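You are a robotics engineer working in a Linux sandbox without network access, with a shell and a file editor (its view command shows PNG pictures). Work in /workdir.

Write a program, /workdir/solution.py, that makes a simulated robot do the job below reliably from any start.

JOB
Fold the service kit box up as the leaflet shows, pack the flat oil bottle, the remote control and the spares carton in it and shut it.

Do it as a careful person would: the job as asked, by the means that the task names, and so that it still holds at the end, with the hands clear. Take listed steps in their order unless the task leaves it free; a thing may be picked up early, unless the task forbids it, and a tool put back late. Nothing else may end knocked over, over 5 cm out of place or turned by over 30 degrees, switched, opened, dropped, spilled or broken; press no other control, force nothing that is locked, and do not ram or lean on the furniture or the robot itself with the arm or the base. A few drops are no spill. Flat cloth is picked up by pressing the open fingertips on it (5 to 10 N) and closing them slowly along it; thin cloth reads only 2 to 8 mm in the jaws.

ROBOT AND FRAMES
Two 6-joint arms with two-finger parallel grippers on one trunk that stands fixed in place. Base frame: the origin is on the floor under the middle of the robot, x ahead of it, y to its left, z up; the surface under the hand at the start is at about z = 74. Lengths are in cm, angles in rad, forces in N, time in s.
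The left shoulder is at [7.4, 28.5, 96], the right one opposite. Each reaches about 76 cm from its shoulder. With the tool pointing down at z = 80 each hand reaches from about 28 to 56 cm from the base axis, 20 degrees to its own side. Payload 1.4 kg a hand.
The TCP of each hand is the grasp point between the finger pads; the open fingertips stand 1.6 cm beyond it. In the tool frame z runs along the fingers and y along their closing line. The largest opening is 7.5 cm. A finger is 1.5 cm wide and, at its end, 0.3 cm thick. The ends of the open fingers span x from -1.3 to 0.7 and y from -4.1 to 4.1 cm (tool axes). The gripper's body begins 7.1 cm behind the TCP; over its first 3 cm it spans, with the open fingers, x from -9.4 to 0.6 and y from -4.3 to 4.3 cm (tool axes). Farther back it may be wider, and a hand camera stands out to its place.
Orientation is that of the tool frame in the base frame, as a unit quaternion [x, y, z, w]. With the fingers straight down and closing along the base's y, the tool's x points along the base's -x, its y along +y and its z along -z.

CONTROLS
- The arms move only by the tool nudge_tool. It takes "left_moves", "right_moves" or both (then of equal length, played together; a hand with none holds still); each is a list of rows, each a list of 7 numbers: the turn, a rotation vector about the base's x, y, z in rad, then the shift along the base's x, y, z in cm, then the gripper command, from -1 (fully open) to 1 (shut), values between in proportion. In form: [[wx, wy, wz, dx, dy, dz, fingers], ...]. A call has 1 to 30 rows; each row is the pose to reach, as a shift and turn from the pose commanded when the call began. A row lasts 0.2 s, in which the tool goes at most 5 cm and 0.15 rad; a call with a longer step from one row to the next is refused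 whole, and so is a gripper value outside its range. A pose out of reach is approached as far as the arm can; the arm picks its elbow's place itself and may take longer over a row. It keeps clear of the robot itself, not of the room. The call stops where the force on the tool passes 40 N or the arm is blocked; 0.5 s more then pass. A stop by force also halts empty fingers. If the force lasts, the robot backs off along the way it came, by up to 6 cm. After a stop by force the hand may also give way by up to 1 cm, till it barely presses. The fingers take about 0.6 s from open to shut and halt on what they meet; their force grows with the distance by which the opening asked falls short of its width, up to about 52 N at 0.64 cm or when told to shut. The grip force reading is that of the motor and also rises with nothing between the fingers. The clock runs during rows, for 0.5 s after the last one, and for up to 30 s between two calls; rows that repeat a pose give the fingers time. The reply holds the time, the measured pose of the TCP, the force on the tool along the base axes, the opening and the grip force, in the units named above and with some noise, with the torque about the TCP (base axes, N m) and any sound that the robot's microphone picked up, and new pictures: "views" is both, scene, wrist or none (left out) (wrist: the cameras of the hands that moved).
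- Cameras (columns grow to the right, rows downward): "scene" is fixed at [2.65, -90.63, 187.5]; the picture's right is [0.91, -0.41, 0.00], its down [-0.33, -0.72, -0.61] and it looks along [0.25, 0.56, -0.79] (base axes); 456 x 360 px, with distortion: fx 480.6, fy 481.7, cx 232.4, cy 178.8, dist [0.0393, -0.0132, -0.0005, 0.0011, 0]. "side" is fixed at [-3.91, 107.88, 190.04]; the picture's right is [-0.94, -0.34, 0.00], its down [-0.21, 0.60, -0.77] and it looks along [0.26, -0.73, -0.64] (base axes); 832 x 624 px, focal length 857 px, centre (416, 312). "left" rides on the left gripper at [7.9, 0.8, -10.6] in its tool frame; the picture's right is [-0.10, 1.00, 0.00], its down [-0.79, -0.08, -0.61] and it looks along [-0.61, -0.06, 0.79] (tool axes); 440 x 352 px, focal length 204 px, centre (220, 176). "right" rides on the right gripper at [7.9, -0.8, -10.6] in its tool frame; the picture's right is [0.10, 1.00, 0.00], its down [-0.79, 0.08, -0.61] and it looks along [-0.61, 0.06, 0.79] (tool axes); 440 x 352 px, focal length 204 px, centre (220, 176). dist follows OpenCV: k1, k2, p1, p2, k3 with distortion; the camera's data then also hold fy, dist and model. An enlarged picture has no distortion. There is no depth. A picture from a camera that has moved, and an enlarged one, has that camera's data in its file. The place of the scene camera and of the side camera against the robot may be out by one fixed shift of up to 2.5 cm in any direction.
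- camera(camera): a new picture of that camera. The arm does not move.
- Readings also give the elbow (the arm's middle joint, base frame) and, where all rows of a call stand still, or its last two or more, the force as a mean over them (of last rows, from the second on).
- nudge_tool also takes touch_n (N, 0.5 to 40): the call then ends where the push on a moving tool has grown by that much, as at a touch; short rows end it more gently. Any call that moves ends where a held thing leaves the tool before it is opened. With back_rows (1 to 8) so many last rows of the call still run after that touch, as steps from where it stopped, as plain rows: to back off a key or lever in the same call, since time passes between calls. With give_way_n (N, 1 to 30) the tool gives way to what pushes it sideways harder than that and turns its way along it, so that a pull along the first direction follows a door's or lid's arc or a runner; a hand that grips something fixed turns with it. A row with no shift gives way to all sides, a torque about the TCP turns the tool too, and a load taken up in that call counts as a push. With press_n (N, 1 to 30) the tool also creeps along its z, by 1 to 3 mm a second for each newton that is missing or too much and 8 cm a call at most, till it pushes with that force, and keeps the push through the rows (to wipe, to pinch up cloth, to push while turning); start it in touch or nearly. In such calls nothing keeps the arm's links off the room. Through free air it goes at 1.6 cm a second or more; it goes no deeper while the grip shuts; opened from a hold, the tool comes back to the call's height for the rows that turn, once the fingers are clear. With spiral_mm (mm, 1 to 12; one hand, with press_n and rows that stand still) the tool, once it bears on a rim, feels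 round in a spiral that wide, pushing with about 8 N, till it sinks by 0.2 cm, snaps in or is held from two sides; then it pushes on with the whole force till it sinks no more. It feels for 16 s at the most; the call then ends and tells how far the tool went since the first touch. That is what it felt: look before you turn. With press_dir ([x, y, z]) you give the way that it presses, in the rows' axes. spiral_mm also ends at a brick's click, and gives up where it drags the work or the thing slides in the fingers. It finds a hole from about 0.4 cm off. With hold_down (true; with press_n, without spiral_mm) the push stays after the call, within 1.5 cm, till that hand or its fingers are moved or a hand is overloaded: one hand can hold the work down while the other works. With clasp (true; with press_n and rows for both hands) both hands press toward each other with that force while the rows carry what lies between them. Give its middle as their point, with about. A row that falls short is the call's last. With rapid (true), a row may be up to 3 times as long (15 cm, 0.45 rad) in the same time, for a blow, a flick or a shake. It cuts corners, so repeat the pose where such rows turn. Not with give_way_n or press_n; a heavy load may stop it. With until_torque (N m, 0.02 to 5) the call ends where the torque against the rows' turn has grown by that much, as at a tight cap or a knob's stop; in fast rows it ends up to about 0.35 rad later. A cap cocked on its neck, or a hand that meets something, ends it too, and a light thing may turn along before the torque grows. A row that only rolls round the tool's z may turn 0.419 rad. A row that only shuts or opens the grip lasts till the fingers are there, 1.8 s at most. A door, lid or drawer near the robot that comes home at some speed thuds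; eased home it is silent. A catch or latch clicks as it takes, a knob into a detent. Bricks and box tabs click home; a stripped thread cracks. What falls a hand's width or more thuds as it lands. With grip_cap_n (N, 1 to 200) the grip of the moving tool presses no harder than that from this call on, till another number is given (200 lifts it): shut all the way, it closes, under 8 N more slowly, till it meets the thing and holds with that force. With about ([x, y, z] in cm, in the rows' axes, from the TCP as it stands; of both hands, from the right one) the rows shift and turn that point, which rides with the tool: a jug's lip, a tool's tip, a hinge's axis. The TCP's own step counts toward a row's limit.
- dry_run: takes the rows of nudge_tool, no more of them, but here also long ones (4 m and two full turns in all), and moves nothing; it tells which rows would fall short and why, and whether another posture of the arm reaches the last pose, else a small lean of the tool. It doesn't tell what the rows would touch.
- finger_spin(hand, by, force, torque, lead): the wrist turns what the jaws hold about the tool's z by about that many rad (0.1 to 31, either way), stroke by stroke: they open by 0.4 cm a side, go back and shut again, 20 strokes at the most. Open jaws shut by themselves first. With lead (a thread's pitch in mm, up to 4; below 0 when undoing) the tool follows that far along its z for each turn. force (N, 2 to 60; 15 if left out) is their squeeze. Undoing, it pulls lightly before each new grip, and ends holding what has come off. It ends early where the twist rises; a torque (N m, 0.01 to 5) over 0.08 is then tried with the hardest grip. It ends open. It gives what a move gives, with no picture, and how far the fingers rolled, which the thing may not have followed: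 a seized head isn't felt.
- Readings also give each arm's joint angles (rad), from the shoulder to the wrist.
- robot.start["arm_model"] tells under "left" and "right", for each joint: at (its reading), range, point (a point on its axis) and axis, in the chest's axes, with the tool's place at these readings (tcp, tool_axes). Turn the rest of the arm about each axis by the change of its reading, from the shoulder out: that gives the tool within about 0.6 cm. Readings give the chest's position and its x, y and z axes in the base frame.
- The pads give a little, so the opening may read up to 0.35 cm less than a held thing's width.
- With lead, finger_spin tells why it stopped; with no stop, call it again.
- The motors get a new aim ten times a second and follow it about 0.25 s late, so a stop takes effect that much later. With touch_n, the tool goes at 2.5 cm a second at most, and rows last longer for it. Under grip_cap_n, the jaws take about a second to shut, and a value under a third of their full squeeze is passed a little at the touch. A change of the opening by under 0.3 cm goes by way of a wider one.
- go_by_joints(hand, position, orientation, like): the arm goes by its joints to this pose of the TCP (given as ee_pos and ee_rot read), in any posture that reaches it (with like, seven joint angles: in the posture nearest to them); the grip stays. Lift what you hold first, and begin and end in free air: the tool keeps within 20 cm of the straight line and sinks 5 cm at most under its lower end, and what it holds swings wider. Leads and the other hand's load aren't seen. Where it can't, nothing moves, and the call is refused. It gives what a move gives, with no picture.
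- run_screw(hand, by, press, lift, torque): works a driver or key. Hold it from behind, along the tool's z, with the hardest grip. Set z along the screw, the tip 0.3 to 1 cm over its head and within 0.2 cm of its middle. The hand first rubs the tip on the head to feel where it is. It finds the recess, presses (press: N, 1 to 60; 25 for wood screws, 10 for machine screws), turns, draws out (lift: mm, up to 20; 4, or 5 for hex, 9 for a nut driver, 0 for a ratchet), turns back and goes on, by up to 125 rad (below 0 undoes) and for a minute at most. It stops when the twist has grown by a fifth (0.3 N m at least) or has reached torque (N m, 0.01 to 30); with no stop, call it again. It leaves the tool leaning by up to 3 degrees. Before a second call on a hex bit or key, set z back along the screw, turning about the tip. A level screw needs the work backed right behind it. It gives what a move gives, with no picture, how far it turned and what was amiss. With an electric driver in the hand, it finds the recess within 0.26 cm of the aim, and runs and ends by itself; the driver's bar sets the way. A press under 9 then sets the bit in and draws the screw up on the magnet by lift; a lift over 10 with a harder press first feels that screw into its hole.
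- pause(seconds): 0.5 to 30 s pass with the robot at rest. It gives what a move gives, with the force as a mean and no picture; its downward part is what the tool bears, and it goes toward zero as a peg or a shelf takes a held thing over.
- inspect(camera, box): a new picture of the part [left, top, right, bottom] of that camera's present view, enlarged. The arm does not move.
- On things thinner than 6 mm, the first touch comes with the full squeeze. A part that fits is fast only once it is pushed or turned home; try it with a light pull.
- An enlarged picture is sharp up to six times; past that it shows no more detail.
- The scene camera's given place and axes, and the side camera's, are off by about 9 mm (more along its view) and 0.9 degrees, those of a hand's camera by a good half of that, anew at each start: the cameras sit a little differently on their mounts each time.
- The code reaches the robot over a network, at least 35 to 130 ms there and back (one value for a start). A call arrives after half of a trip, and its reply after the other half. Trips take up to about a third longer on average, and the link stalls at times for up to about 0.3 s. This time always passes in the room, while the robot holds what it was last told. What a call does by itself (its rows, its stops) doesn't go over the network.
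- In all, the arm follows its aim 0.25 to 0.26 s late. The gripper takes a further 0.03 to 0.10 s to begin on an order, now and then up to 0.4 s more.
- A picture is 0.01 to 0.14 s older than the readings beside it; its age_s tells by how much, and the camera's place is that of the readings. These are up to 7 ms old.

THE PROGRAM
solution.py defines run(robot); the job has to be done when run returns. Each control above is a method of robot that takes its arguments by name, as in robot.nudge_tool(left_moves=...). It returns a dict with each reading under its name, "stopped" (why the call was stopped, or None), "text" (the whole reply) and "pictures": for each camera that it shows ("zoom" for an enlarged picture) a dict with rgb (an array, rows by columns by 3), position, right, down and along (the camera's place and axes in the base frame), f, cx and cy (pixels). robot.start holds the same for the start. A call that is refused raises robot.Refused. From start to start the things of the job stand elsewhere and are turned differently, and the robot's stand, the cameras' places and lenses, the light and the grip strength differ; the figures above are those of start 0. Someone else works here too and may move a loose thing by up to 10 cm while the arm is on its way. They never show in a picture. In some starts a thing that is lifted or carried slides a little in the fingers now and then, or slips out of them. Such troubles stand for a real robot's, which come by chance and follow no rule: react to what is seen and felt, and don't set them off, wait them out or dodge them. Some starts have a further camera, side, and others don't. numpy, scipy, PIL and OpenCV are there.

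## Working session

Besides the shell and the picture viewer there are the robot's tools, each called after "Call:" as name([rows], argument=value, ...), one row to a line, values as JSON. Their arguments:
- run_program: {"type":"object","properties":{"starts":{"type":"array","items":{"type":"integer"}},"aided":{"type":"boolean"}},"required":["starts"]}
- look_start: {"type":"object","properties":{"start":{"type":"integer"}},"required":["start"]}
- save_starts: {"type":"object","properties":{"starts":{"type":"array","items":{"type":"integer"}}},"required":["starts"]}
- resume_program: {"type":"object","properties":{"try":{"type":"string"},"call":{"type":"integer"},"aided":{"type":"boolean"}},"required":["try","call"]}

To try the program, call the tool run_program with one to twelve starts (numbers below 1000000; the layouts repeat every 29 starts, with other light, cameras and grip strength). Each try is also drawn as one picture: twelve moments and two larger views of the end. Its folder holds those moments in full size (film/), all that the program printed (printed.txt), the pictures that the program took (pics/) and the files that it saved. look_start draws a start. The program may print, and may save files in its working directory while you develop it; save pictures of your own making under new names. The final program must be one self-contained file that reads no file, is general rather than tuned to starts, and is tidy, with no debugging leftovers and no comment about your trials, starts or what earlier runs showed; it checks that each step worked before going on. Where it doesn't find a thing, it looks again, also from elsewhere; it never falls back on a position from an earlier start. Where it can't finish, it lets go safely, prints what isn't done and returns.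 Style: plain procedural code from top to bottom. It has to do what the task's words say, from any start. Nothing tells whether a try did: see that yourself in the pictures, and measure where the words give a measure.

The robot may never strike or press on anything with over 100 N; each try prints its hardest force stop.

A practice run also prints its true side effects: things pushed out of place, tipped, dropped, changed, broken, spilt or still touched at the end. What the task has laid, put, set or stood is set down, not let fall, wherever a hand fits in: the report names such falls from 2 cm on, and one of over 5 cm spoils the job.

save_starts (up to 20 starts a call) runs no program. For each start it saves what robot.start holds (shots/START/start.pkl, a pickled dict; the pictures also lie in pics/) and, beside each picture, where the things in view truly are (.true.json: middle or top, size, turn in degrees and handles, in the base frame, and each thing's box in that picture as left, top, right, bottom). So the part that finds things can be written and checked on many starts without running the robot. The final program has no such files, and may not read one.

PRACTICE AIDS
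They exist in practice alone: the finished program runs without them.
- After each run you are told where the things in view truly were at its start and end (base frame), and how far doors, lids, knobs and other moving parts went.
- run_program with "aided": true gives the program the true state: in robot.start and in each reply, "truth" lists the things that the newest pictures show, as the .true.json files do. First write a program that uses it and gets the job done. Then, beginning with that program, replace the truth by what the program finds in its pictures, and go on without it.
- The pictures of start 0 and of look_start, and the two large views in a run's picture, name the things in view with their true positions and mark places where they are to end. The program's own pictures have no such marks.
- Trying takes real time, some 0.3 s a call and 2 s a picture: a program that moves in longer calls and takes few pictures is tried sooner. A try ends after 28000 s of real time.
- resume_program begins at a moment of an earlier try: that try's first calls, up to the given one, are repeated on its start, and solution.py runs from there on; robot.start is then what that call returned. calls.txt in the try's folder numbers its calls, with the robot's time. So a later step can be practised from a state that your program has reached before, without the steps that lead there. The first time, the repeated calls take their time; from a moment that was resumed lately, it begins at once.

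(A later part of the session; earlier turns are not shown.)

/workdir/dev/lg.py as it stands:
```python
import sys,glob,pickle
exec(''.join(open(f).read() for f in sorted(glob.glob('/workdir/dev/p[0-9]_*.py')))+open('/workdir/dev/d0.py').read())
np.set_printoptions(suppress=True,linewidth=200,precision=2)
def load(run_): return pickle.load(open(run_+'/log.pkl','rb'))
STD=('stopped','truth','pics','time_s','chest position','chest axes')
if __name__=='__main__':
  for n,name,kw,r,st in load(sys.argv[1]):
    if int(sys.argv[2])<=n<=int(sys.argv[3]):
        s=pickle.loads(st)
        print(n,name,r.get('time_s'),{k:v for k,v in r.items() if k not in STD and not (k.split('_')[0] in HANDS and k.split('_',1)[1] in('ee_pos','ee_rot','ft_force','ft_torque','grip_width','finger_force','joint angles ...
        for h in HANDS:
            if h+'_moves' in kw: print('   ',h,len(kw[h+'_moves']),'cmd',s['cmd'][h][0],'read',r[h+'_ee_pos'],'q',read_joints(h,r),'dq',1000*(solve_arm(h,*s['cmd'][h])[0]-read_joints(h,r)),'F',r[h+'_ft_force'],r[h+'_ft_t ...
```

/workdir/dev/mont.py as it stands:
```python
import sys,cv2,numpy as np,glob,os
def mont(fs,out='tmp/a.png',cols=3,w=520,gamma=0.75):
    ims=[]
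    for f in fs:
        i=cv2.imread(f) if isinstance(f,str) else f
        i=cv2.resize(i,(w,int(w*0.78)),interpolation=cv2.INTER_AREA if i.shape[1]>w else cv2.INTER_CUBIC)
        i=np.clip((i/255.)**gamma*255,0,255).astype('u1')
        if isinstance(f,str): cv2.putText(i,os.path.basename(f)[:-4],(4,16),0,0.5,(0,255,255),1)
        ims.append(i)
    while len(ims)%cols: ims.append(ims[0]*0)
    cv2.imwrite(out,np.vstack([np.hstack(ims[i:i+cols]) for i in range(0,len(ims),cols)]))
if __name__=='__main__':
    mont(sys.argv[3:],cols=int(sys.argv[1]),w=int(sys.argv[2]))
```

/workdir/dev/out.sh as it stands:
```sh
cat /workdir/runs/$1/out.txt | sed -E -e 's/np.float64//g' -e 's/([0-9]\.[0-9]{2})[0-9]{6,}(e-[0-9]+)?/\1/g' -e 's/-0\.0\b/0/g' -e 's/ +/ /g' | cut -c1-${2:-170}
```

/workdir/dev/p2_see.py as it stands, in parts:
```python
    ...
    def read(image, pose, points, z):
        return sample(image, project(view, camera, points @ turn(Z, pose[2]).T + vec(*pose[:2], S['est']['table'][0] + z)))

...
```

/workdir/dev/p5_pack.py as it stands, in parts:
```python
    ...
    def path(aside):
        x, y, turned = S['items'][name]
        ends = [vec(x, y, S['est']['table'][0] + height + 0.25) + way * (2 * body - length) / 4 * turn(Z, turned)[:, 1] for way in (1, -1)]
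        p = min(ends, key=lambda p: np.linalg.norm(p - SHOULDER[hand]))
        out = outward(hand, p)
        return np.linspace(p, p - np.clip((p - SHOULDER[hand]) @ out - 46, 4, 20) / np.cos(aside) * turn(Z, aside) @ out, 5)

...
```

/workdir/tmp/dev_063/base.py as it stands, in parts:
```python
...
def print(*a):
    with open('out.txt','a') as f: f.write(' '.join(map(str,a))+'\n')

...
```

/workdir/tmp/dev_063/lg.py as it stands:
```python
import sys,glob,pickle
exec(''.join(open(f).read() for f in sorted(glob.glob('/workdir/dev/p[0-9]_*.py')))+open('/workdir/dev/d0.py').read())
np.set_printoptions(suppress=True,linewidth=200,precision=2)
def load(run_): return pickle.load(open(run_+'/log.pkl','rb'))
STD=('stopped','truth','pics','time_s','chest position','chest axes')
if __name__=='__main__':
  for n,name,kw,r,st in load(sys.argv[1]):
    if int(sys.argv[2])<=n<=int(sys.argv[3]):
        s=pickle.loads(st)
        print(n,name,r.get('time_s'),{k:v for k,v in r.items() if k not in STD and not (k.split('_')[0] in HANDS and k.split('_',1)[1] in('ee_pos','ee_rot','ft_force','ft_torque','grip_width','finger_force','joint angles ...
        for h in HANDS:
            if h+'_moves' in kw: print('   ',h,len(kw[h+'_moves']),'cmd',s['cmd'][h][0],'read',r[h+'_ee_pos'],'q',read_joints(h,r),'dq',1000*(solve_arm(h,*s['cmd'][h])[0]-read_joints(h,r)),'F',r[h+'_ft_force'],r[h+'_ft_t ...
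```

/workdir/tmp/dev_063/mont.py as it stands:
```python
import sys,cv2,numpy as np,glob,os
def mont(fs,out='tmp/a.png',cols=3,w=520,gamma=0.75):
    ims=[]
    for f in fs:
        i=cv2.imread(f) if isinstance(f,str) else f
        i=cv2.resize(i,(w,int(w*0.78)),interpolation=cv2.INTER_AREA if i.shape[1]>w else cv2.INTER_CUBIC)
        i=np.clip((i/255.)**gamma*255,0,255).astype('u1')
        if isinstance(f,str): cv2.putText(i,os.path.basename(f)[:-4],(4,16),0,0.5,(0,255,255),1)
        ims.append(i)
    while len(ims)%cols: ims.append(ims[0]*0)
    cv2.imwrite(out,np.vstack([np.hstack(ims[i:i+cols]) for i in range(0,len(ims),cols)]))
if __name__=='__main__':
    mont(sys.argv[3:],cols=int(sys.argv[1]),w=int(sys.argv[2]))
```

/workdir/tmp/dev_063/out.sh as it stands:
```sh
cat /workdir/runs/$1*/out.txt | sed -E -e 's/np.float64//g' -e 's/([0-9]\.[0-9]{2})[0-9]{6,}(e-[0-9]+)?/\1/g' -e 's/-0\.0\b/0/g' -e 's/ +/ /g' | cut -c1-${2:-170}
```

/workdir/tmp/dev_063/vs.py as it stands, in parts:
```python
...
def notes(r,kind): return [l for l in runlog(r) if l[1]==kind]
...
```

View /workdir/tmp/a.png

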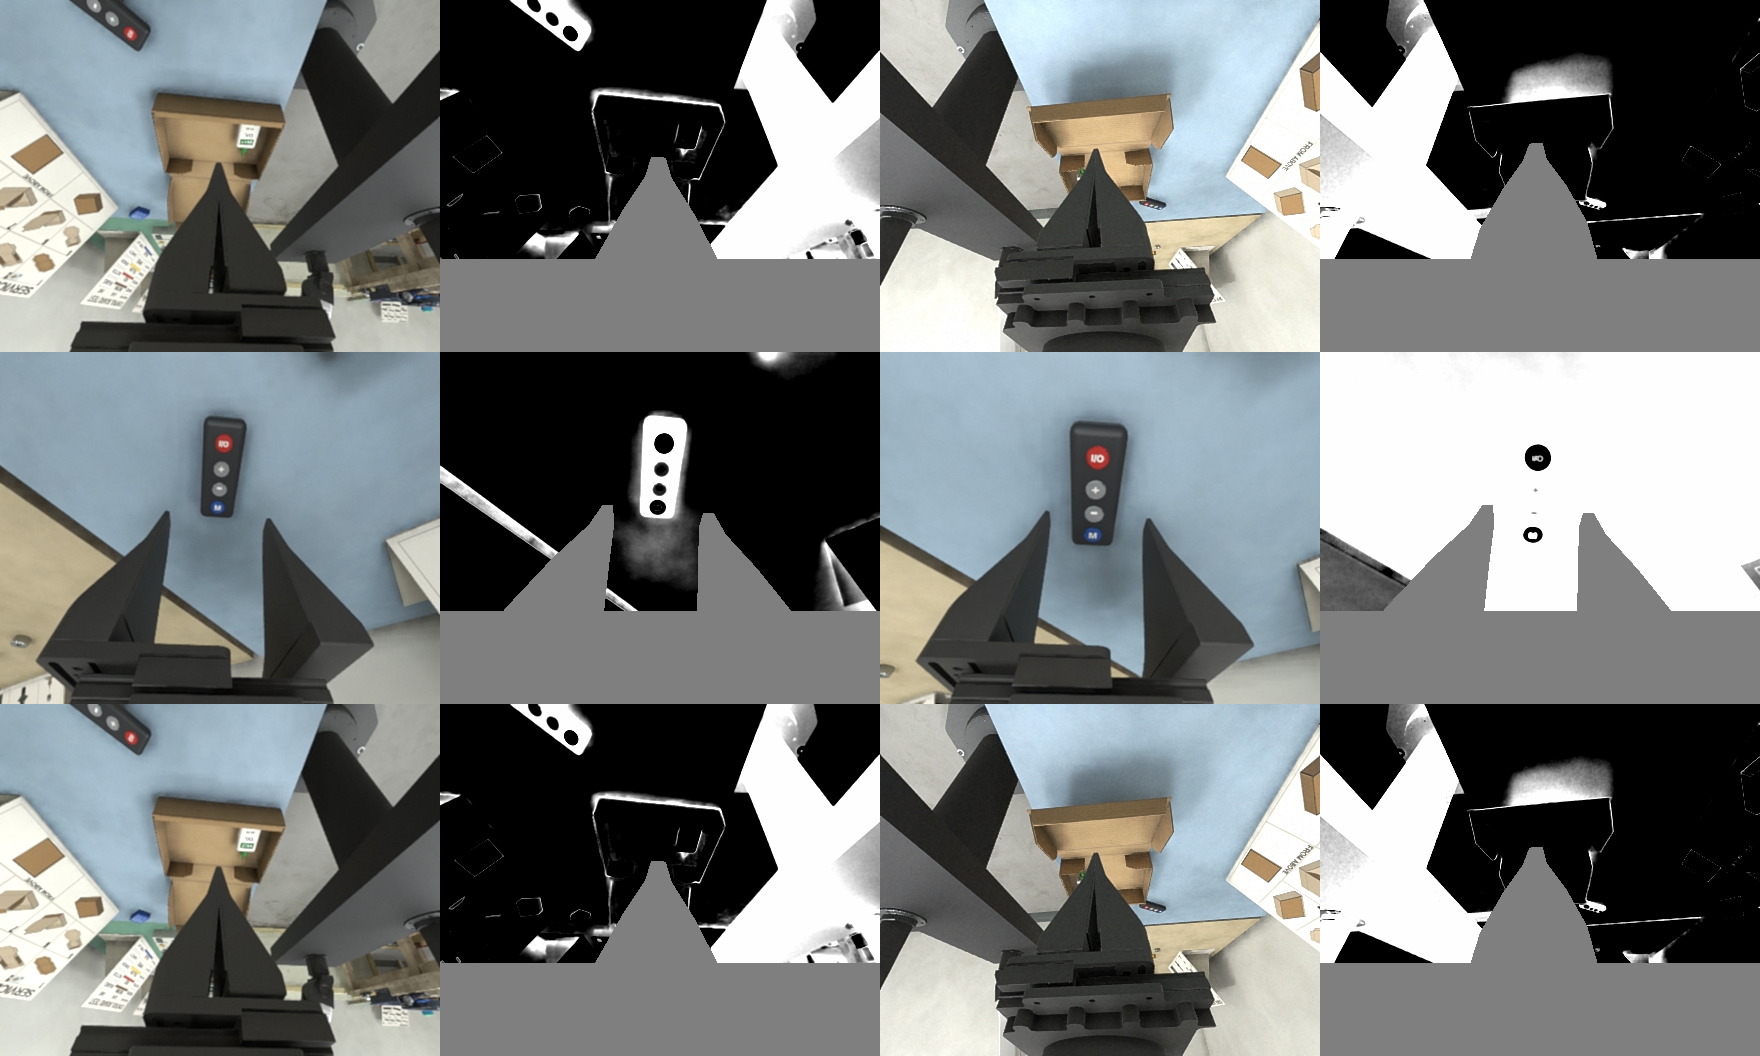

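```bash
cd /workdir; cat > tmp/v2.py <<'EOF'
exec(open('/workdir/dev/vs.py').read())
out=[]
for r in sorted(glob.glob('/workdir/runs/06[35]_start*')):
    r=os.path.basename(r); vals=[]
    ns={tuple(v) for k in ('find_item','track','map_bench') for l in notes(r,k) for v in l[2]['views']}
    for n,h in sorted(ns):
        rgb=cv2.imread('/workdir/runs/%s/c%03d_%s.png'%(r,n,h))[:,:,::-1]
        rgb = cv2.GaussianBlur(rgb.astype(np.float32), (0, 0), 0.6) + 2
        rgb /= rgb[290:330, 150:290].mean((0, 1))
        red, green, blue = np.log(rgb).transpose(2, 0, 1)
        warm,gr,light=red-blue,green-(red+blue)/2,(red+green+blue)/3
        m=lambda t:(np.abs(warm+.25)<.12)&(np.abs(gr-.02)<.07)&(light>t)
        f=lambda t: np.median(light[m(t)]) if m(t).sum()>500 else np.nan
        vals.append((f(.9),f(.5),m(.5).sum(),np.percentile(light[:262],70),n))
    v=np.array(vals); bad=np.isnan(v[:,0])|(np.abs(v[:,0]-v[:,1])>.12)
    print(r,len(v),'mat',np.nanpercentile(v[:,1],[0,50,100]).round(2),'p70-mat',np.nanpercentile(v[:,3]-v[:,1],[0,50,100]).round(2),'bad',v[bad].round(2).tolist()[:4])
EOF
python3 tmp/v2.py
```

```text
063_start0 83 mat [1.17 1.46 1.52] p70-mat [-0.24 -0.02  0.05] bad []
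063_start11 77 mat [1.05 1.33 1.42] p70-mat [-0.1   0.01  0.06] bad []
063_start13 36 mat [1.19 1.42 1.54] p70-mat [-0.12 -0.03  0.03] bad []
063_start19 87 mat [0.88 1.52 1.78] p70-mat [-0.22 -0.02  0.07] bad []
063_start21 28 mat [1.18 1.62 1.89] p70-mat [-0.14 -0.03  0.04] bad []
063_start22 77 mat [1.03 1.55 1.91] p70-mat [-0.14 -0.01  0.11] bad []
063_start24 30 mat [1.17 1.39 1.48] p70-mat [-0.08 -0.02  0.02] bad []
063_start26 115 mat [1.05 1.41 1.53] p70-mat [-0.3  -0.02  0.2 ] bad []
063_start4 110 mat [1.14 1.45 1.8 ] p70-mat [-0.16 -0.01  0.11] bad []
063_start5 50 mat [1.25 1.41 1.66] p70-mat [-0.14 -0.01  0.13] bad []
063_start7 84 mat [1.04 1.38 1.62] p70-mat [-0.23 -0.    0.05] bad []
063_start9 69 mat [1.11 1.43 1.51] p70-mat [-0.06  0.02  0.07] bad []
065_start1 83 mat [1.04 1.36 1.44] p70-mat [-0.11 -0.03  0.07] bad []
065_start10 95 mat [1.06 1.38 1.54] p70-mat [-0.34 -0.03  0.11] bad []
065_start12 52 mat [1.03 1.28 1.37] p70-mat [-0.01  0.02  0.05] bad []
065_start13 103 mat [0.79 1.41 1.56] p70-mat [-0.15 -0.02  0.08] bad [[1.08, 0.79, 16357.0, 0.81, 515.0], [nan, 0.8, 77935.0, 0.82, 516.0], [1.28, 1.13, 21315.0, 0.98, 529.0], [nan, 0.79, 91392.0, 0.81, 561.0]]
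065_start2 16 mat [1.16 1.43 1.75] p70-mat [-0.04 -0.02  0.52] bad [[1.35, 1.16, 27492.0, 1.68, 18.0]]
065_start21 102 mat [0.91 1.51 1.89] p70-mat [-0.17 -0.03  0.05] bad []
065_start24 88 mat [1.15 1.39 1.49] p70-mat [-0.28 -0.02  0.03] bad []
065_start3 123 mat [1.24 1.4  1.64] p70-mat [-0.34 -0.02  0.02] bad [[nan, nan, 16.0, 1.23, 64.0], [nan, nan, 21.0, 1.24, 762.0], [nan, nan, 26.0, 1.26, 763.0]]
065_start4 109 mat [1.12 1.43 1.77] p70-mat [-0.14 -0.02  0.07] bad []
065_start5 103 mat [1.17 1.41 1.67] p70-mat [-0.23 -0.01  0.13] bad []
065_start6 78 mat [1.12 1.46 1.53] p70-mat [-0.22 -0.01  0.04] bad []
065_start8 66 mat [1.34 1.53 1.72] p70-mat [-0.03 -0.    0.04] bad []
```

```bash
cd /workdir; sh dev/out.sh 065_start8 175 | awk -F'[][]' '$2>=340 && $2<=470' | head -90
```

```text
[340] TROUBLE the left hand lost its touch
[349] SEEN t=880 [0.66 0.66] [38.18 -5.75 0.1 ] err [ 0.1 0.04 -0. ] wing+=76/77
[349] drag left ('side-', 0, 0, 0.0, -1)
[354] L -10.4,-0.2,2.2 miss 0.2,0,0.1 tilt 0,-0 w 0.22 29N f 0,0,0 F -0,2,-1 back=-1 box [37.8, -7.5, 74.6] -1.0 t0
[359] SEEN t=908 [0.66 0.65] [38.31 -7.01 -0. ] err [ 0.03 0.07 -0. ] 
[359] push wing+ left (25, -0.2, 0.0, -1) hold (3.8, -1.0, 14.5, 0.16, 0.19)
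[362] R -1.0,14.5,0.3 miss -0.4,0.2,0.5 tilt 9,11 w 0.0 44N f 0,0,-17 F -2,-1,23 back=-0 wing+=76 box [37.7, -7.5, 74.1] 0.0 t0
[367] L 10.0,24.9,2.8 miss 0.2,0.0,-0.4 tilt -11,-0 w 6.5 0N f -0,0,-1 F 3,1,-1 wing+=79 box [37.7, -7.5, 74.2] 0.0 t0
[368] L 9.1,24.9,2.9 miss -0.5,0.0,0.1 tilt -12,0 w 6.52 1N f -3,0,0 F 4,0,-0 wing+=113
[369] L 8.4,24.9,2.7 miss -0.4,0.0,0 tilt -12,0 w 6.52 1N f -3,0,-1 F 5,0,-0 wing+=123
[370] L 8.0,25.0,2.4 miss 0.1,0.0,0.2 tilt -11,0 w 6.52 1N f -2,0,-1 F 3,1,1 wing+=125
[371] L 7.6,25.0,2.2 miss 0.0,0.1,0.1 tilt -11,-0 w 6.5 1N f -2,-0,-2 F 3,1,2 wing+=134
[372] L 7.3,25.0,1.9 miss 0.1,0.0,0.2 tilt -11,0 w 6.5 0N f -1,-0,-3 F 2,1,3 wing+=141
[373] L 7.1,25.0,1.6 miss 0.2,0.0,0.3 tilt -11,0 w 6.5 0N f -1,-0,-4 F 2,1,4 wing+=144
[374] L 7.1,25.0,1.6 miss 0.1,0.0,0.2 tilt -11,0 w 6.5 0N f -1,-1,-5 F 2,1,3 wing+=148
[375] R -1.0,14.5,0.3 miss -0.3,0.2,0.6 tilt 9,11 w 0.0 44N f 0,0,-17 F -2,-1,23 wing+=150
[376] L 11.6,24.9,8.7 miss 0,-0.1,-0.2 tilt -11,0 w 6.5 0N f 0,0,0 F -0,-0,-1 wing+=86
[380] SEEN t=969 [0.65 0.64] [38.38 -7.05 -0. ] err [ 0.09 0.03 -0. ] wing+=86/87
[380] break wing- left (21, 0, -1) 20 30
[385] L -7.8,21.0,0.2 miss 0.1,-0.2,0.2 tilt 4,-0 w 7.36 0N f 5,-0,-20 F -7,-0,23 
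[386] dip -3.3 L -7.7,21.0,0.2 miss -0.3,-0.2,0.2 tilt 4,1 w 6.96 16N f 5,-0,-20 F -13,-1,22 
[387] STOP stopped in row 2 (left hand): the force on the tool passed its limit at 40 N (the readings are from after the 
[392] L -7.8,21.0,0.2 miss 0.1,-0.1,0.2 tilt 3,-0 w 7.4 0N f 5,-0,-20 F -8,-0,27 rear+=90 wing-=1 box [38.4, -7.5, 74.2] -2.0 t0
[393] dip -2.5 L -7.7,21.0,0.2 miss -0.2,-0.1,0.1 tilt 3,0 w 7.02 16N f 5,-0,-20 F -14,-1,26 
[394] L -7.0,21.0,0.2 miss 0.9,0,-0.4 tilt -28,0 w 4.12 0N f 5,-0,-20 F -4,-0,20 
[397] L -7.1,21.0,7.2 miss -0.3,0.3,-0.2 tilt -11,0 w 7.5 0N f 0,0,0 F -0,1,-1 
[401] SEEN t=1011 [0.65 0.64] [39.09 -6.99 -0.03] err [ 0.11 0.09 -0. ] wing-=1/1
[401] break wing- left (21, 0, -1) 20 30
[408] L -7.8,21.0,0.2 miss -0.1,0.3,0.2 tilt 2,1 w 7.32 0N f 5,-0,-20 F -6,0,23 
[409] dip -1.7 L -7.7,21.0,0.2 miss -0.1,0.2,0.1 tilt 2,1 w 6.1 16N f 5,-0,-20 F -8,-1,24 
[410] L -7.1,21.0,0.2 miss -0.5,0.4,0 tilt -31,1 w 4.92 5N f 5,-0,-20 F -9,1,19 wing-=47 box [38.5, -7.6, 74.2] -2.0 t0
[413] L -7.1,21.0,7.2 miss 0,-0.1,0.1 tilt -10,-0 w 7.48 0N f 0,0,0 F -0,1,-0 wing-=20 box [38.6, -7.7, 74.2] -3.0 t0
[415] SEEN t=1043 [0.67 0.65] [39.25 -7.21 -0.04] err [0.07 0.07 0. ] wing-=20/20
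[415] drag left ('side-', 0, 0, 0.0, -1)
[420] L -11.4,-0.3,2.2 miss 0.0,0.0,-0.2 tilt 0,0 w 0.22 29N f 0,0,0 F 1,-1,-1 box [37.7, -7.7, 74.5] 0.0 t0
[427] SEEN t=1073 [0.68 0.64] [38.24 -7.07 -0.01] err [0.16 0.12 0. ] 
[427] push wing- left (25, -0.13, 0.15, 1) hold (3.78, -2.0, 14.5, 0.07, 0.48)
[430] R -2.0,14.5,0.3 miss -0.1,0.1,0.6 tilt 5,29 w 0.0 44N f 0,0,-17 F -0,-1,22 box [37.5, -7.5, 74.2] -1.0 t0
[437] L -13.5,25.0,0.1 miss -0.8,-0.1,-0.1 tilt 6,-9 w 6.56 4N f 5,0,0 F -7,-1,-1 
[438] L -13.4,25.0,1.6 miss 1.3,0.0,0.2 tilt 10,-8 w 6.56 3N f 7,0,-0 F -7,1,1 wing-=47 box [37.5, -7.6, 74.2] -1.0 t0
[439] L -13.1,25.0,1.9 miss 1.3,0.1,0.2 tilt 10,-8 w 6.54 3N f 7,0,-0 F -7,2,-0 wing-=54
[440] L -12.1,25.0,2.4 miss 0.8,0.1,0.1 tilt 9,-9 w 6.52 2N f 5,-1,-2 F -5,0,-0 wing-=62
[441] L -11.0,25.0,2.7 miss -0.2,0.1,-0.2 tilt 7,-9 w 6.52 2N f 4,-1,-1 F -5,0,-0 wing-=61
[442] L -10.1,25.0,2.7 miss 0.5,0,0.1 tilt 8,-9 w 6.54 2N f 6,-1,-1 F -7,1,-0 wing-=86
[443] L -9.5,25.0,2.5 miss -0.2,0,-0.1 tilt 7,-9 w 6.52 2N f 5,-1,-3 F -6,-0,2 wing-=85
[444] L -9.0,25.0,2.3 miss -0.7,0.0,-0.2 tilt 6,-9 w 6.52 2N f 5,-0,-4 F -6,0,3 wing-=84
[445] L -8.6,25.0,2.0 miss -1.0,0.2,-0.4 tilt 6,-8 w 6.52 2N f 4,0,-4 F -6,-1,2 
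[446] L -8.4,25.0,1.7 miss -1.2,0.3,-0.3 tilt 5,-8 w 6.52 2N f 3,1,-3 F -5,-2,2 
[447] L -8.2,25.0,1.4 miss -1.5,0.3,-0.3 tilt 5,-8 w 6.52 2N f 3,0,-3 F -7,-0,3 wing-=83
[448] L -8.2,25.0,1.4 miss -1.4,0.3,-0.3 tilt 5,-8 w 6.54 2N f 4,0,-3 F -6,-0,3 wing-=84
[449] R -2.0,14.5,0.3 miss 0.0,0.2,0.6 tilt 5,30 w 0.0 44N f 0,0,-17 F 0,-1,21 wing-=85 box [37.5, -7.6, 74.2] -2.0 t0
[450] L -12.7,25.0,8.5 miss 0.2,-0.2,0.2 tilt 8,-9 w 6.48 0N f 0,0,0 F -0,0,-2 wing-=48
[454] SEEN t=1143 [0.66 0.65] [38.17 -7.05 -0.02] err [ 0.09 0.03 -0. ] wing-=48/48
[454] push wing- left (25, -0.2, 0.3, 1) hold (4.02, 1.0, 17.0, -0.04, 0.34)
[457] R 1.0,17.0,0.3 miss 0,0.1,0.7 tilt -2,20 w 0.0 44N f 0,0,-17 F -1,-1,21 box [37.5, -7.5, 74.2] -2.0 t0
[465] L -12.1,25.0,2.3 miss 0.1,0.2,-0.3 tilt 12,-17 w 6.5 0N f 2,0,-2 F -2,-1,1 wing-=50
[466] L -11.0,25.0,2.7 miss -0.2,0.2,-0.1 tilt 11,-17 w 6.5 1N f 1,1,2 F -2,-1,-1 wing-=64
[467] L -10.1,25.0,2.7 miss -0.1,0.1,0.1 tilt 11,-18 w 6.52 1N f 3,0,1 F -5,-0,1 wing-=79
[468] L -9.5,25.0,2.5 miss -0.6,0.1,-0.2 tilt 10,-18 w 6.52 2N f 3,-1,-1 F -4,1,1 wing-=80
[469] L -9.0,25.0,2.3 miss -1.0,0.1,-0.2 tilt 9,-18 w 6.52 2N f 3,-1,-2 F -6,1,0 wing-=81
[470] L -8.6,25.0,2.0 miss -1.4,0.0,-0.2 tilt 9,-18 w 6.52 2N f 3,-1,-2 F -5,0,1 
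```

```bash
cd /workdir; sh dev/out.sh 065_start8 150 | awk -F'[][]' '$2>=318 && $2<=341'; echo; sh dev/out.sh 065_start13 150 | awk -F'[][]' '$2>=362 && $2<=440' | grep -v SEEN
```

```text
[320] L 7.1,21.0,7.2 miss -0.2,0.1,-0.1 tilt 10,3 w 7.5 0N f 0,0,0 F -0,-0,-1 box [37.4, -6.4, 74.2] 5.0 t0
[322] SEEN t=821 [0.75 0.77] [38.03 -5.95 0.08] err [ 0.05 0.03 -0. ] wing+=11/12
[322] push wing+ left (25, -0.2, -0.15, -1) hold (4.25, -4.0, 14.5, 0.03, 0.04)
[325] R -4.0,14.5,0.3 miss -0.2,0.2,0.6 tilt 2,2 w 0.0 44N f 0,0,-17 F -1,0,22 
[332] L 14.7,25.0,0.0 miss 0.0,0.2,0.2 tilt -11,-8 w 6.44 0N f 0,0,-3 F -2,0,5 
[333] L 13.7,25.0,0.3 miss -0.3,0.2,-0.1 tilt -12,-8 w 6.5 2N f -5,0,0 F 6,-0,-0 wing+=12
[334] L 12.8,25.0,1.8 miss -0.1,0.5,-0.1 tilt -12,-8 w 6.52 4N f -8,-0,0 F 9,2,-1 wing+=35 box [37.5, -6.3, 74.2] 5.0 t0
[335] L 12.0,25.0,2.5 miss 0.1,0.6,-0.2 tilt -12,-7 w 6.52 3N f -7,0,-0 F 9,1,-2 wing+=46 box [37.5, -6.2, 74.2] 6.0 t0
[336] L 11.0,25.0,2.8 miss 0.3,0.6,0.1 tilt -11,-8 w 6.5 3N f -6,-1,-0 F 7,1,0 wing+=60
[337] L 10.0,25.0,2.8 miss 0.0,0.3,0.1 tilt -12,-8 w 6.5 3N f -5,-2,-1 F 6,2,1 wing+=80
[338] L 9.1,25.0,2.9 miss -1.8,0.1,-0.4 tilt -15,-8 w 6.5 2N f -8,-2,-2 F 6,0,0 wing+=138
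[339] L 8.4,25.0,2.7 miss -4.4,-0.1,-0.6 tilt -20,-8 w 6.48 0N f -6,-2,-4 F 1,0,0 wing+=86
[340] TROUBLE the left hand lost its touch

[363] L 7.0,21.0,7.2 miss -0.1,0.1,-0.1 tilt 10,0 w 7.51 0N f 0,0,0 F 0,-0,-1 box [38.2, -7.3, 74.2] 0.0 t0
[365] push wing+ left (25, -0.2, -0.3, -1) hold (4.23, -1.0, 17.0, 0.34, 0.04)
[368] R -1.0,17.0,0.3 miss -0.3,0.4,0.9 tilt 21,2 w 0.0 41N f 0,0,-17 F -2,-1,22 box [38.3, -7.3, 74.1] 0.0 t0
[375] L 14.7,25.0,0.0 miss 0.1,0.2,0.2 tilt -11,-17 w 6.5 0N f 0,0,-3 F -2,0,4 box [38.3, -7.3, 74.2] 0.0 t0
[376] L 13.7,25.0,0.1 miss -0.4,0.0,0.2 tilt -12,-18 w 6.55 2N f -5,-0,0 F 6,-0,-0 wing+=9
[377] L 12.8,25.0,1.7 miss 0.1,0.1,0 tilt -11,-17 w 6.58 5N f -9,-0,1 F 10,1,-1 wing+=28 box [38.3, -7.2, 74.2] 0.0 t0
[378] L 11.9,25.0,2.6 miss 0.4,0.2,-0.3 tilt -11,-17 w 6.58 4N f -7,0,-0 F 9,1,-1 wing+=40 box [38.4, -7.2, 74.2] 0.0 t0
[379] L 10.9,25.0,2.8 miss 0.5,0.3,0.4 tilt -11,-18 w 6.55 3N f -6,0,0 F 6,1,1 wing+=58
[380] L 9.9,25.0,2.8 miss 0.2,0.3,0.9 tilt -11,-18 w 6.55 2N f -6,-1,-0 F 7,2,2 wing+=80
[381] L 9.0,25.0,2.9 miss -2.4,0,-0.4 tilt -16,-17 w 6.55 2N f -8,-2,-4 F 3,1,1 wing+=146
[382] L 8.4,25.0,2.7 miss -4.6,0.0,-1.2 tilt -21,-17 w 6.5 0N f -5,-2,-6 F 0,0,-1 wing+=74
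[383] TROUBLE the left hand lost its touch
[392] push wing+ left (25, -0.2, 0.0, -1) hold (3.78, -1.0, 14.5, 0.16, 0.19)
[395] R -1.0,14.5,0.3 miss -0.5,0.3,0.6 tilt 9,11 w 0.0 41N f 0,0,-17 F -2,-0,23 wing+=73
[403] L 9.9,25.0,2.8 miss 0.2,0.0,-0.2 tilt -11,-0 w 6.47 0N f -0,0,-1 F 2,-0,-0 wing+=80
[404] L 9.0,25.0,2.8 miss -0.4,0.0,-0.2 tilt -12,-0 w 6.5 1N f -3,0,0 F 5,0,-2 wing+=110
[405] L 8.4,25.0,2.7 miss 0.0,0.0,-0.1 tilt -11,-0 w 6.5 2N f -3,0,-0 F 4,-0,-1 wing+=115
[406] L 7.9,25.0,2.4 miss 0.3,0.0,0.1 tilt -11,-0 w 6.5 2N f -2,0,-1 F 4,-0,-1 wing+=121
[407] L 7.5,25.0,2.2 miss 0.5,0.0,0.2 tilt -11,-0 w 6.5 1N f -2,0,-1 F 4,0,1 wing+=126
[408] L 7.2,25.0,1.9 miss 0.4,0.1,0.3 tilt -11,-0 w 6.5 1N f -2,-0,-2 F 5,0,1 wing+=134
[409] L 7.0,25.0,1.5 miss 0.3,0.0,0.3 tilt -11,-0 w 6.5 1N f -2,-0,-3 F 3,0,2 wing+=143
[410] L 7.0,25.0,1.5 miss 0.3,0.0,0.2 tilt -11,-0 w 6.5 1N f -2,-0,-4 F 4,1,3 wing+=144
[411] R -1.0,14.5,0.3 miss -0.5,0.2,0.6 tilt 10,11 w 0.0 40N f 0,0,-17 F -2,-1,23 wing+=145
[412] L 11.5,25.0,8.7 miss 0.1,0,0.4 tilt -11,-0 w 6.47 0N f 0,0,0 F -1,-0,0 wing+=84
[416] drag left ('side-', 0, 0, 0.0, -1)
[421] L -8.6,0.1,2.2 miss 0.2,0.2,0.2 tilt 0,0 w 0.23 29N f 0,0,0 F -2,1,1 box [40.2, -7.1, 74.3] 0.0 t0
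[428] break wing- left (21, 0, -1) 20 30
[435] L -7.8,21.0,0.2 miss 0.1,0.2,0.2 tilt 4,1 w 7.42 0N f 5,-0,-20 F -5,0,22 box [40.2, -7.3, 74.2] 0.0 t0
[436] dip -3.3 L -7.7,21.0,0.2 miss 0.1,0.2,0.1 tilt 4,1 w 6.18 14N f 5,-0,-20 F -6,-0,21 
[437] L -7.0,21.0,0.2 miss 0.0,0.4,-0.1 tilt -30,1 w 5.37 8N f 5,-0,-20 F -5,2,19 wing-=54
[440] L -7.0,21.0,7.2 miss 0.1,0.1,0.1 tilt -10,0 w 7.51 0N f 0,0,0 F 0,-0,0 wing-=27 box [40.2, -7.4, 74.2] 0.0 t0
```

```bash
cd /workdir; sh dev/out.sh 065_start12 160 | awk -F'[][]' '$2>=205 && $2<=345' | head -75
```

```text
[206] L 7.1,9.0,9.7 miss 0.1,0.1,-0.2 tilt 1,-38 w 0.0 45N f 0,0,0 F 0,0,-2 rear+=92
[209] SEEN t=537 [0.83 0.75] [ 38.05 -11.13 -0. ] err [-0.2 0.05 0. ] side+=75/75 rear+=92/93
[209] ear rear- left (0.45, 0.6, -0.5) hold (3.84, 0.0, -2.0, -0.07, 0.24)
[215] L -11.8,13.2,1.1 miss 1.0,-0.5,0.2 tilt -10,-37 w 0.0 45N f 1,-0,0 F -2,0,0 side-=87 rear-=10
[216] L -10.5,13.0,1.8 miss 0.3,-0.2,0.0 tilt -12,-37 w 0.0 45N f 1,0,1 F -1,0,0 side-=88 rear-=14
[217] L -9.2,12.4,2.5 miss -0.2,0.1,0 tilt -13,-36 w 0.0 45N f 0,-0,1 F -1,1,-0 side-=89 rear-=22
[218] L -8.0,11.1,3.3 miss -0.1,0.2,-0.1 tilt -13,-36 w 0.0 45N f -0,-1,1 F -1,3,1 rear-=45
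[219] L -7.3,9.5,3.8 miss -0.3,-0.2,0.1 tilt -13,-37 w 0.0 46N f -0,-1,1 F -1,1,-1 side-=83 rear-=78
[220] L -7.0,7.7,3.8 miss -0.4,0,0.1 tilt -14,-37 w 0.0 46N f -1,-1,1 F -1,2,0 rear-=105
[221] L -7.3,6.4,3.8 miss -0.3,0.0,0 tilt -14,-37 w 0.0 45N f -1,-0,0 F -1,2,1 side-=80 rear-=125
[222] L -7.9,5.3,3.6 miss -0.4,0.1,-0.1 tilt -13,-37 w 0.0 45N f -1,-0,0 F -1,1,1 rear+=91 side-=77 rear-=141
[223] L -8.6,4.6,3.5 miss -0.4,0.2,-0.2 tilt -14,-36 w 0.0 45N f -1,0,0 F 1,1,1 side-=76 rear-=154
[224] L -8.6,4.6,3.5 miss -0.2,0.1,-0.2 tilt -13,-36 w 0.0 46N f -1,0,0 F 1,1,1 
[226] L -7.3,9.4,9.8 miss 0.3,0,0.1 tilt -12,-37 w 0.0 45N f 0,0,0 F -0,-0,-1 rear-=92
[229] SEEN t=588 [0.82 0.77] [ 38.04 -11.13 -0.01] err [-0.2 0.05 0. ] rear-=92/94
[229] stand side+ right (0, 0.03, 0.15, -1)
[232] R 8.7,0.0,0.3 miss 0.7,0.3,0.5 tilt -0,7 w 4.98 0N f 0,0,-10 F 2,1,12 
[233] R 8.7,0.0,0.3 miss 1.2,0.3,0.4 tilt 1,8 w 1.83 0N f 0,0,-10 F 3,1,6 side+=82 ear-=90 rear-=91 box [38.5, -11.1, 74.1] 0.0 t0
[235] R 8.7,0.0,8.3 miss 0.9,0.2,0.7 tilt 0,8 w 4.5 0N f 0,0,0 F 0,-1,-0 side+=85 box [38.1, -11.1, 74.1] 0.0 t0
[237] SEEN t=608 [0.82 0.76] [ 37.86 -11.07 -0.01] err [-0.19 0.11 -0. ] side+=85/85
[237] stand side- left (0, 0.03, 0.0, -1)
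[240] L -8.7,0,0.3 miss -0.3,-0.3,0.3 tilt -2,-0 w 4.98 0N f 0,0,-10 F 1,-2,13 
[241] L -8.7,0,0.3 miss -0.7,-0.3,0.3 tilt -3,-0 w 1.44 0N f 0,0,-10 F -2,0,12 side-=88 box [37.8, -11.1, 74.1] 0.0 t0
[243] L -8.7,0,8.3 miss -0.3,-0.1,-0.2 tilt -2,-0 w 4.47 0N f 0,0,0 F -0,0,-1 side-=89 box [38.1, -11.0, 74.1] 0.0 t0
[245] SEEN t=632 [0.71 0.7 ] [ 37.81 -11.05 -0. ] err [-0.23 0.03 -0. ] side-=89/89
[245] break inner right (-2, 0.05, -1) 20 30
[252] R -2.0,-12.4,0.2 miss 0.6,0.3,0.2 tilt 3,2 w 7.38 0N f -0,5,-20 F 1,-0,18 
[253] dip -3.0 R -2.0,-12.3,0.3 miss 0.5,0,0.2 tilt 3,2 w 6.39 12N f -0,5,-20 F 0,-4,16 ear+=84 box [38.1, -11.4, 74.1] 0.0 t0
[254] R -2.0,-11.6,0.3 miss 0.5,0.6,-0.2 tilt 3,-28 w 4.68 0N f -0,5,-20 F -0,-5,14 top=4 inner=-1 box [38.1, -10.5, 74.2] 0.0 t0
[257] R -2.0,-11.6,7.3 miss 0.8,0.1,0.7 tilt 3,-10 w 7.47 0N f 0,0,0 F 0,-0,-1 box [38.2, -10.0, 74.2] 0.0 t0
[259] SEEN t=665 [0.69 0.7 ] [ 37.94 -10.11 -0. ] err [-0.21 -0.03 -0. ] front=0/-2 top=4/10
[259] break inner right (-2, 0.1, -1) 20 30
[266] R -2.0,-12.4,-0.1 miss 0.4,0.2,0.6 tilt 5,2 w 7.38 0N f -0,5,-21 F 1,0,23 
[267] dip -3.6 R -2.0,-12.3,-0.1 miss 0.3,-0.3,0.5 tilt 5,2 w 6.15 13N f -0,5,-21 F 0,-4,21 top=5 inner=-0 side-=88 box [38.2, -10.5, 74.2] 0.0 t0
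[268] R -2.0,-11.6,0 miss 0.3,-0.3,0.4 tilt 6,-29 w 5.61 8N f -0,5,-21 F -1,-7,19 top=27 inner=16 box [38.2, -10.5, 74.1] 0.0 t0
[271] R -2.0,-11.6,7.0 miss 0.7,0,0.5 tilt 5,-10 w 7.5 0N f 0,0,0 F 1,-0,-1 top=8 inner=1 box [38.1, -9.2, 74.2] 1.0 t0
[273] SEEN t=697 [0.67 0.69] [37.8 -9.38 0.01] err [-0.26 -0.1 -0. ] front=0/-1 top=8/14
[273] push front right (0, -0.2, 0.0, -1) hold (2.89, 0.0, 7.0, 0.04, -0.04)
[276] L 0.0,7.0,0.3 miss 0,-0.1,0.1 tilt 2,-2 w 0.0 42N f 0,0,-22 F 0,0,24 box [38.1, -9.2, 74.1] 1.0 t0
[282] R 0,-19.2,0.0 miss 0.4,0,0.3 tilt -0,12 w 6.51 0N f 0,0,-3 F 0,0,1 inner=2
[283] R 0.0,-18.2,0.6 miss 1.0,2.4,1.0 tilt 1,17 w 6.51 0N f 0,5,0 F -0,-0,-0 
[284] R 0,-16.1,4.6 miss 1.2,4.0,1.0 tilt 1,20 w 6.51 0N f 0,8,-1 F -0,-1,-1 
[285] R 0,-15.5,5.5 miss 1.1,3.8,0.8 tilt 1,20 w 6.51 0N f -0,7,-1 F 1,0,-1 
[286] TROUBLE the right hand lost its touch
[295] SEEN t=749 [0.71 0.7 ] [37.84 -9.37 0.01] err [-0.22 -0.09 -0. ] front=0/-1
[295] break inner right (-2, 0.05, -1) 20 30
[302] R -2.0,-12.4,-0.1 miss 0.6,0.2,0.6 tilt 3,3 w 7.38 0N f 0,5,-21 F 1,1,24 box [38.1, -9.2, 74.2] 1.0 t0
[303] dip -4.2 R -2.0,-12.3,-0.1 miss 0.5,-0.3,0.6 tilt 3,3 w 5.94 12N f 0,5,-21 F 0,-4,21 box [38.1, -9.8, 74.2] 1.0 t0
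[304] R -2.0,-11.6,-0.1 miss 0.6,-0.2,0.3 tilt 3,-30 w 4.8 17N f 0,5,-21 F -1,-8,16 top=29 inner=16 rear+=90 rear-=90 box [38.0, -9.1, 74.2] 1.0 t0
[307] R -2.0,-11.6,6.9 miss 0.7,0.1,0.6 tilt 3,-10 w 7.5 0N f 0,0,0 F -0,0,-1 top=10 inner=3 box [38.0, -8.4, 74.2] 1.0 t0
[309] SEEN t=781 [0.7 0.7] [37.77 -8.55 0.01] err [-0.2 -0.08 -0. ] front=0/1
[309] drag left ('side-', 0, 0, 0.0, -1)
[314] L -9.9,-2.3,2.2 miss 0.0,0.1,-0.1 tilt 0,0 w 0.24 32N f 0,0,0 F -1,3,0 side-=89 box [38.3, -10.6, 74.3] 1.0 t1
[319] SEEN t=808 [0.72 0.68] [ 37.99 -10.85 0.01] err [-0.26 -0.07 0. ] 
[319] push front right (0, -0.2, 0.0, -1) hold (2.86, 0.0, 7.0, 0.03, -0.04)
[322] L 0.0,7.0,0.3 miss 0,-0.3,0.1 tilt 2,-2 w 0.0 46N f 0,0,-22 F 0,1,24 box [38.3, -10.7, 74.1] 1.0 t0
[328] R 0.0,-18.2,0.0 miss 0.5,-0.1,0.4 tilt -0,11 w 6.51 0N f 0,0,-3 F -0,0,0 
[329] R 0.0,-17.2,0.6 miss 0.9,2.4,1.1 tilt 0,17 w 6.51 0N f 0,5,0 F -0,-0,-1 
[330] R 0.0,-14.9,4.6 miss 1.1,3.9,1.0 tilt 1,20 w 6.51 0N f 0,8,-1 F 0,0,-1 
[331] R 0.0,-12.5,7.4 miss 1.2,2.7,0.8 tilt 1,18 w 6.51 0N f 0,5,-2 F -0,-0,-1 
[332] R 0.0,-10.1,8.6 miss 0.4,0.3,0.3 tilt -1,13 w 6.51 0N f -1,1,-3 F 0,-1,-0 
[333] R 0.0,-7.4,9.2 miss 0.2,-0.3,0.2 tilt -1,11 w 6.51 0N f -1,-0,-3 F -2,-0,-0 
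[334] R 0.0,-6.0,9.2 miss 0.1,0.3,0.2 tilt -1,12 w 6.51 0N f -1,1,-4 F -2,-1,-1 
[335] R 0.0,-6.0,9.2 miss 0.1,0.3,0.1 tilt -1,12 w 6.51 0N f -1,1,-4 F -2,-1,0 
[336] R 0.0,-14.9,12.0 miss 0.8,0.0,0.7 tilt 1,12 w 6.51 0N f 0,0,0 F -0,0,-1 
[340] SEEN t=862 [0.72 0.69] [ 38.04 -10.86 0.01] err [-0.21 -0.08 0. ] front=0/-1
[340] push front right (0, -0.2, 0.0, -1) hold (2.86, 0, 7.0, 0.03, -0.04)
[343] L 0,7.0,0.3 miss -0.1,-0.2,0.1 tilt 2,-2 w 0.0 45N f 0,0,-22 F -0,0,24 
```

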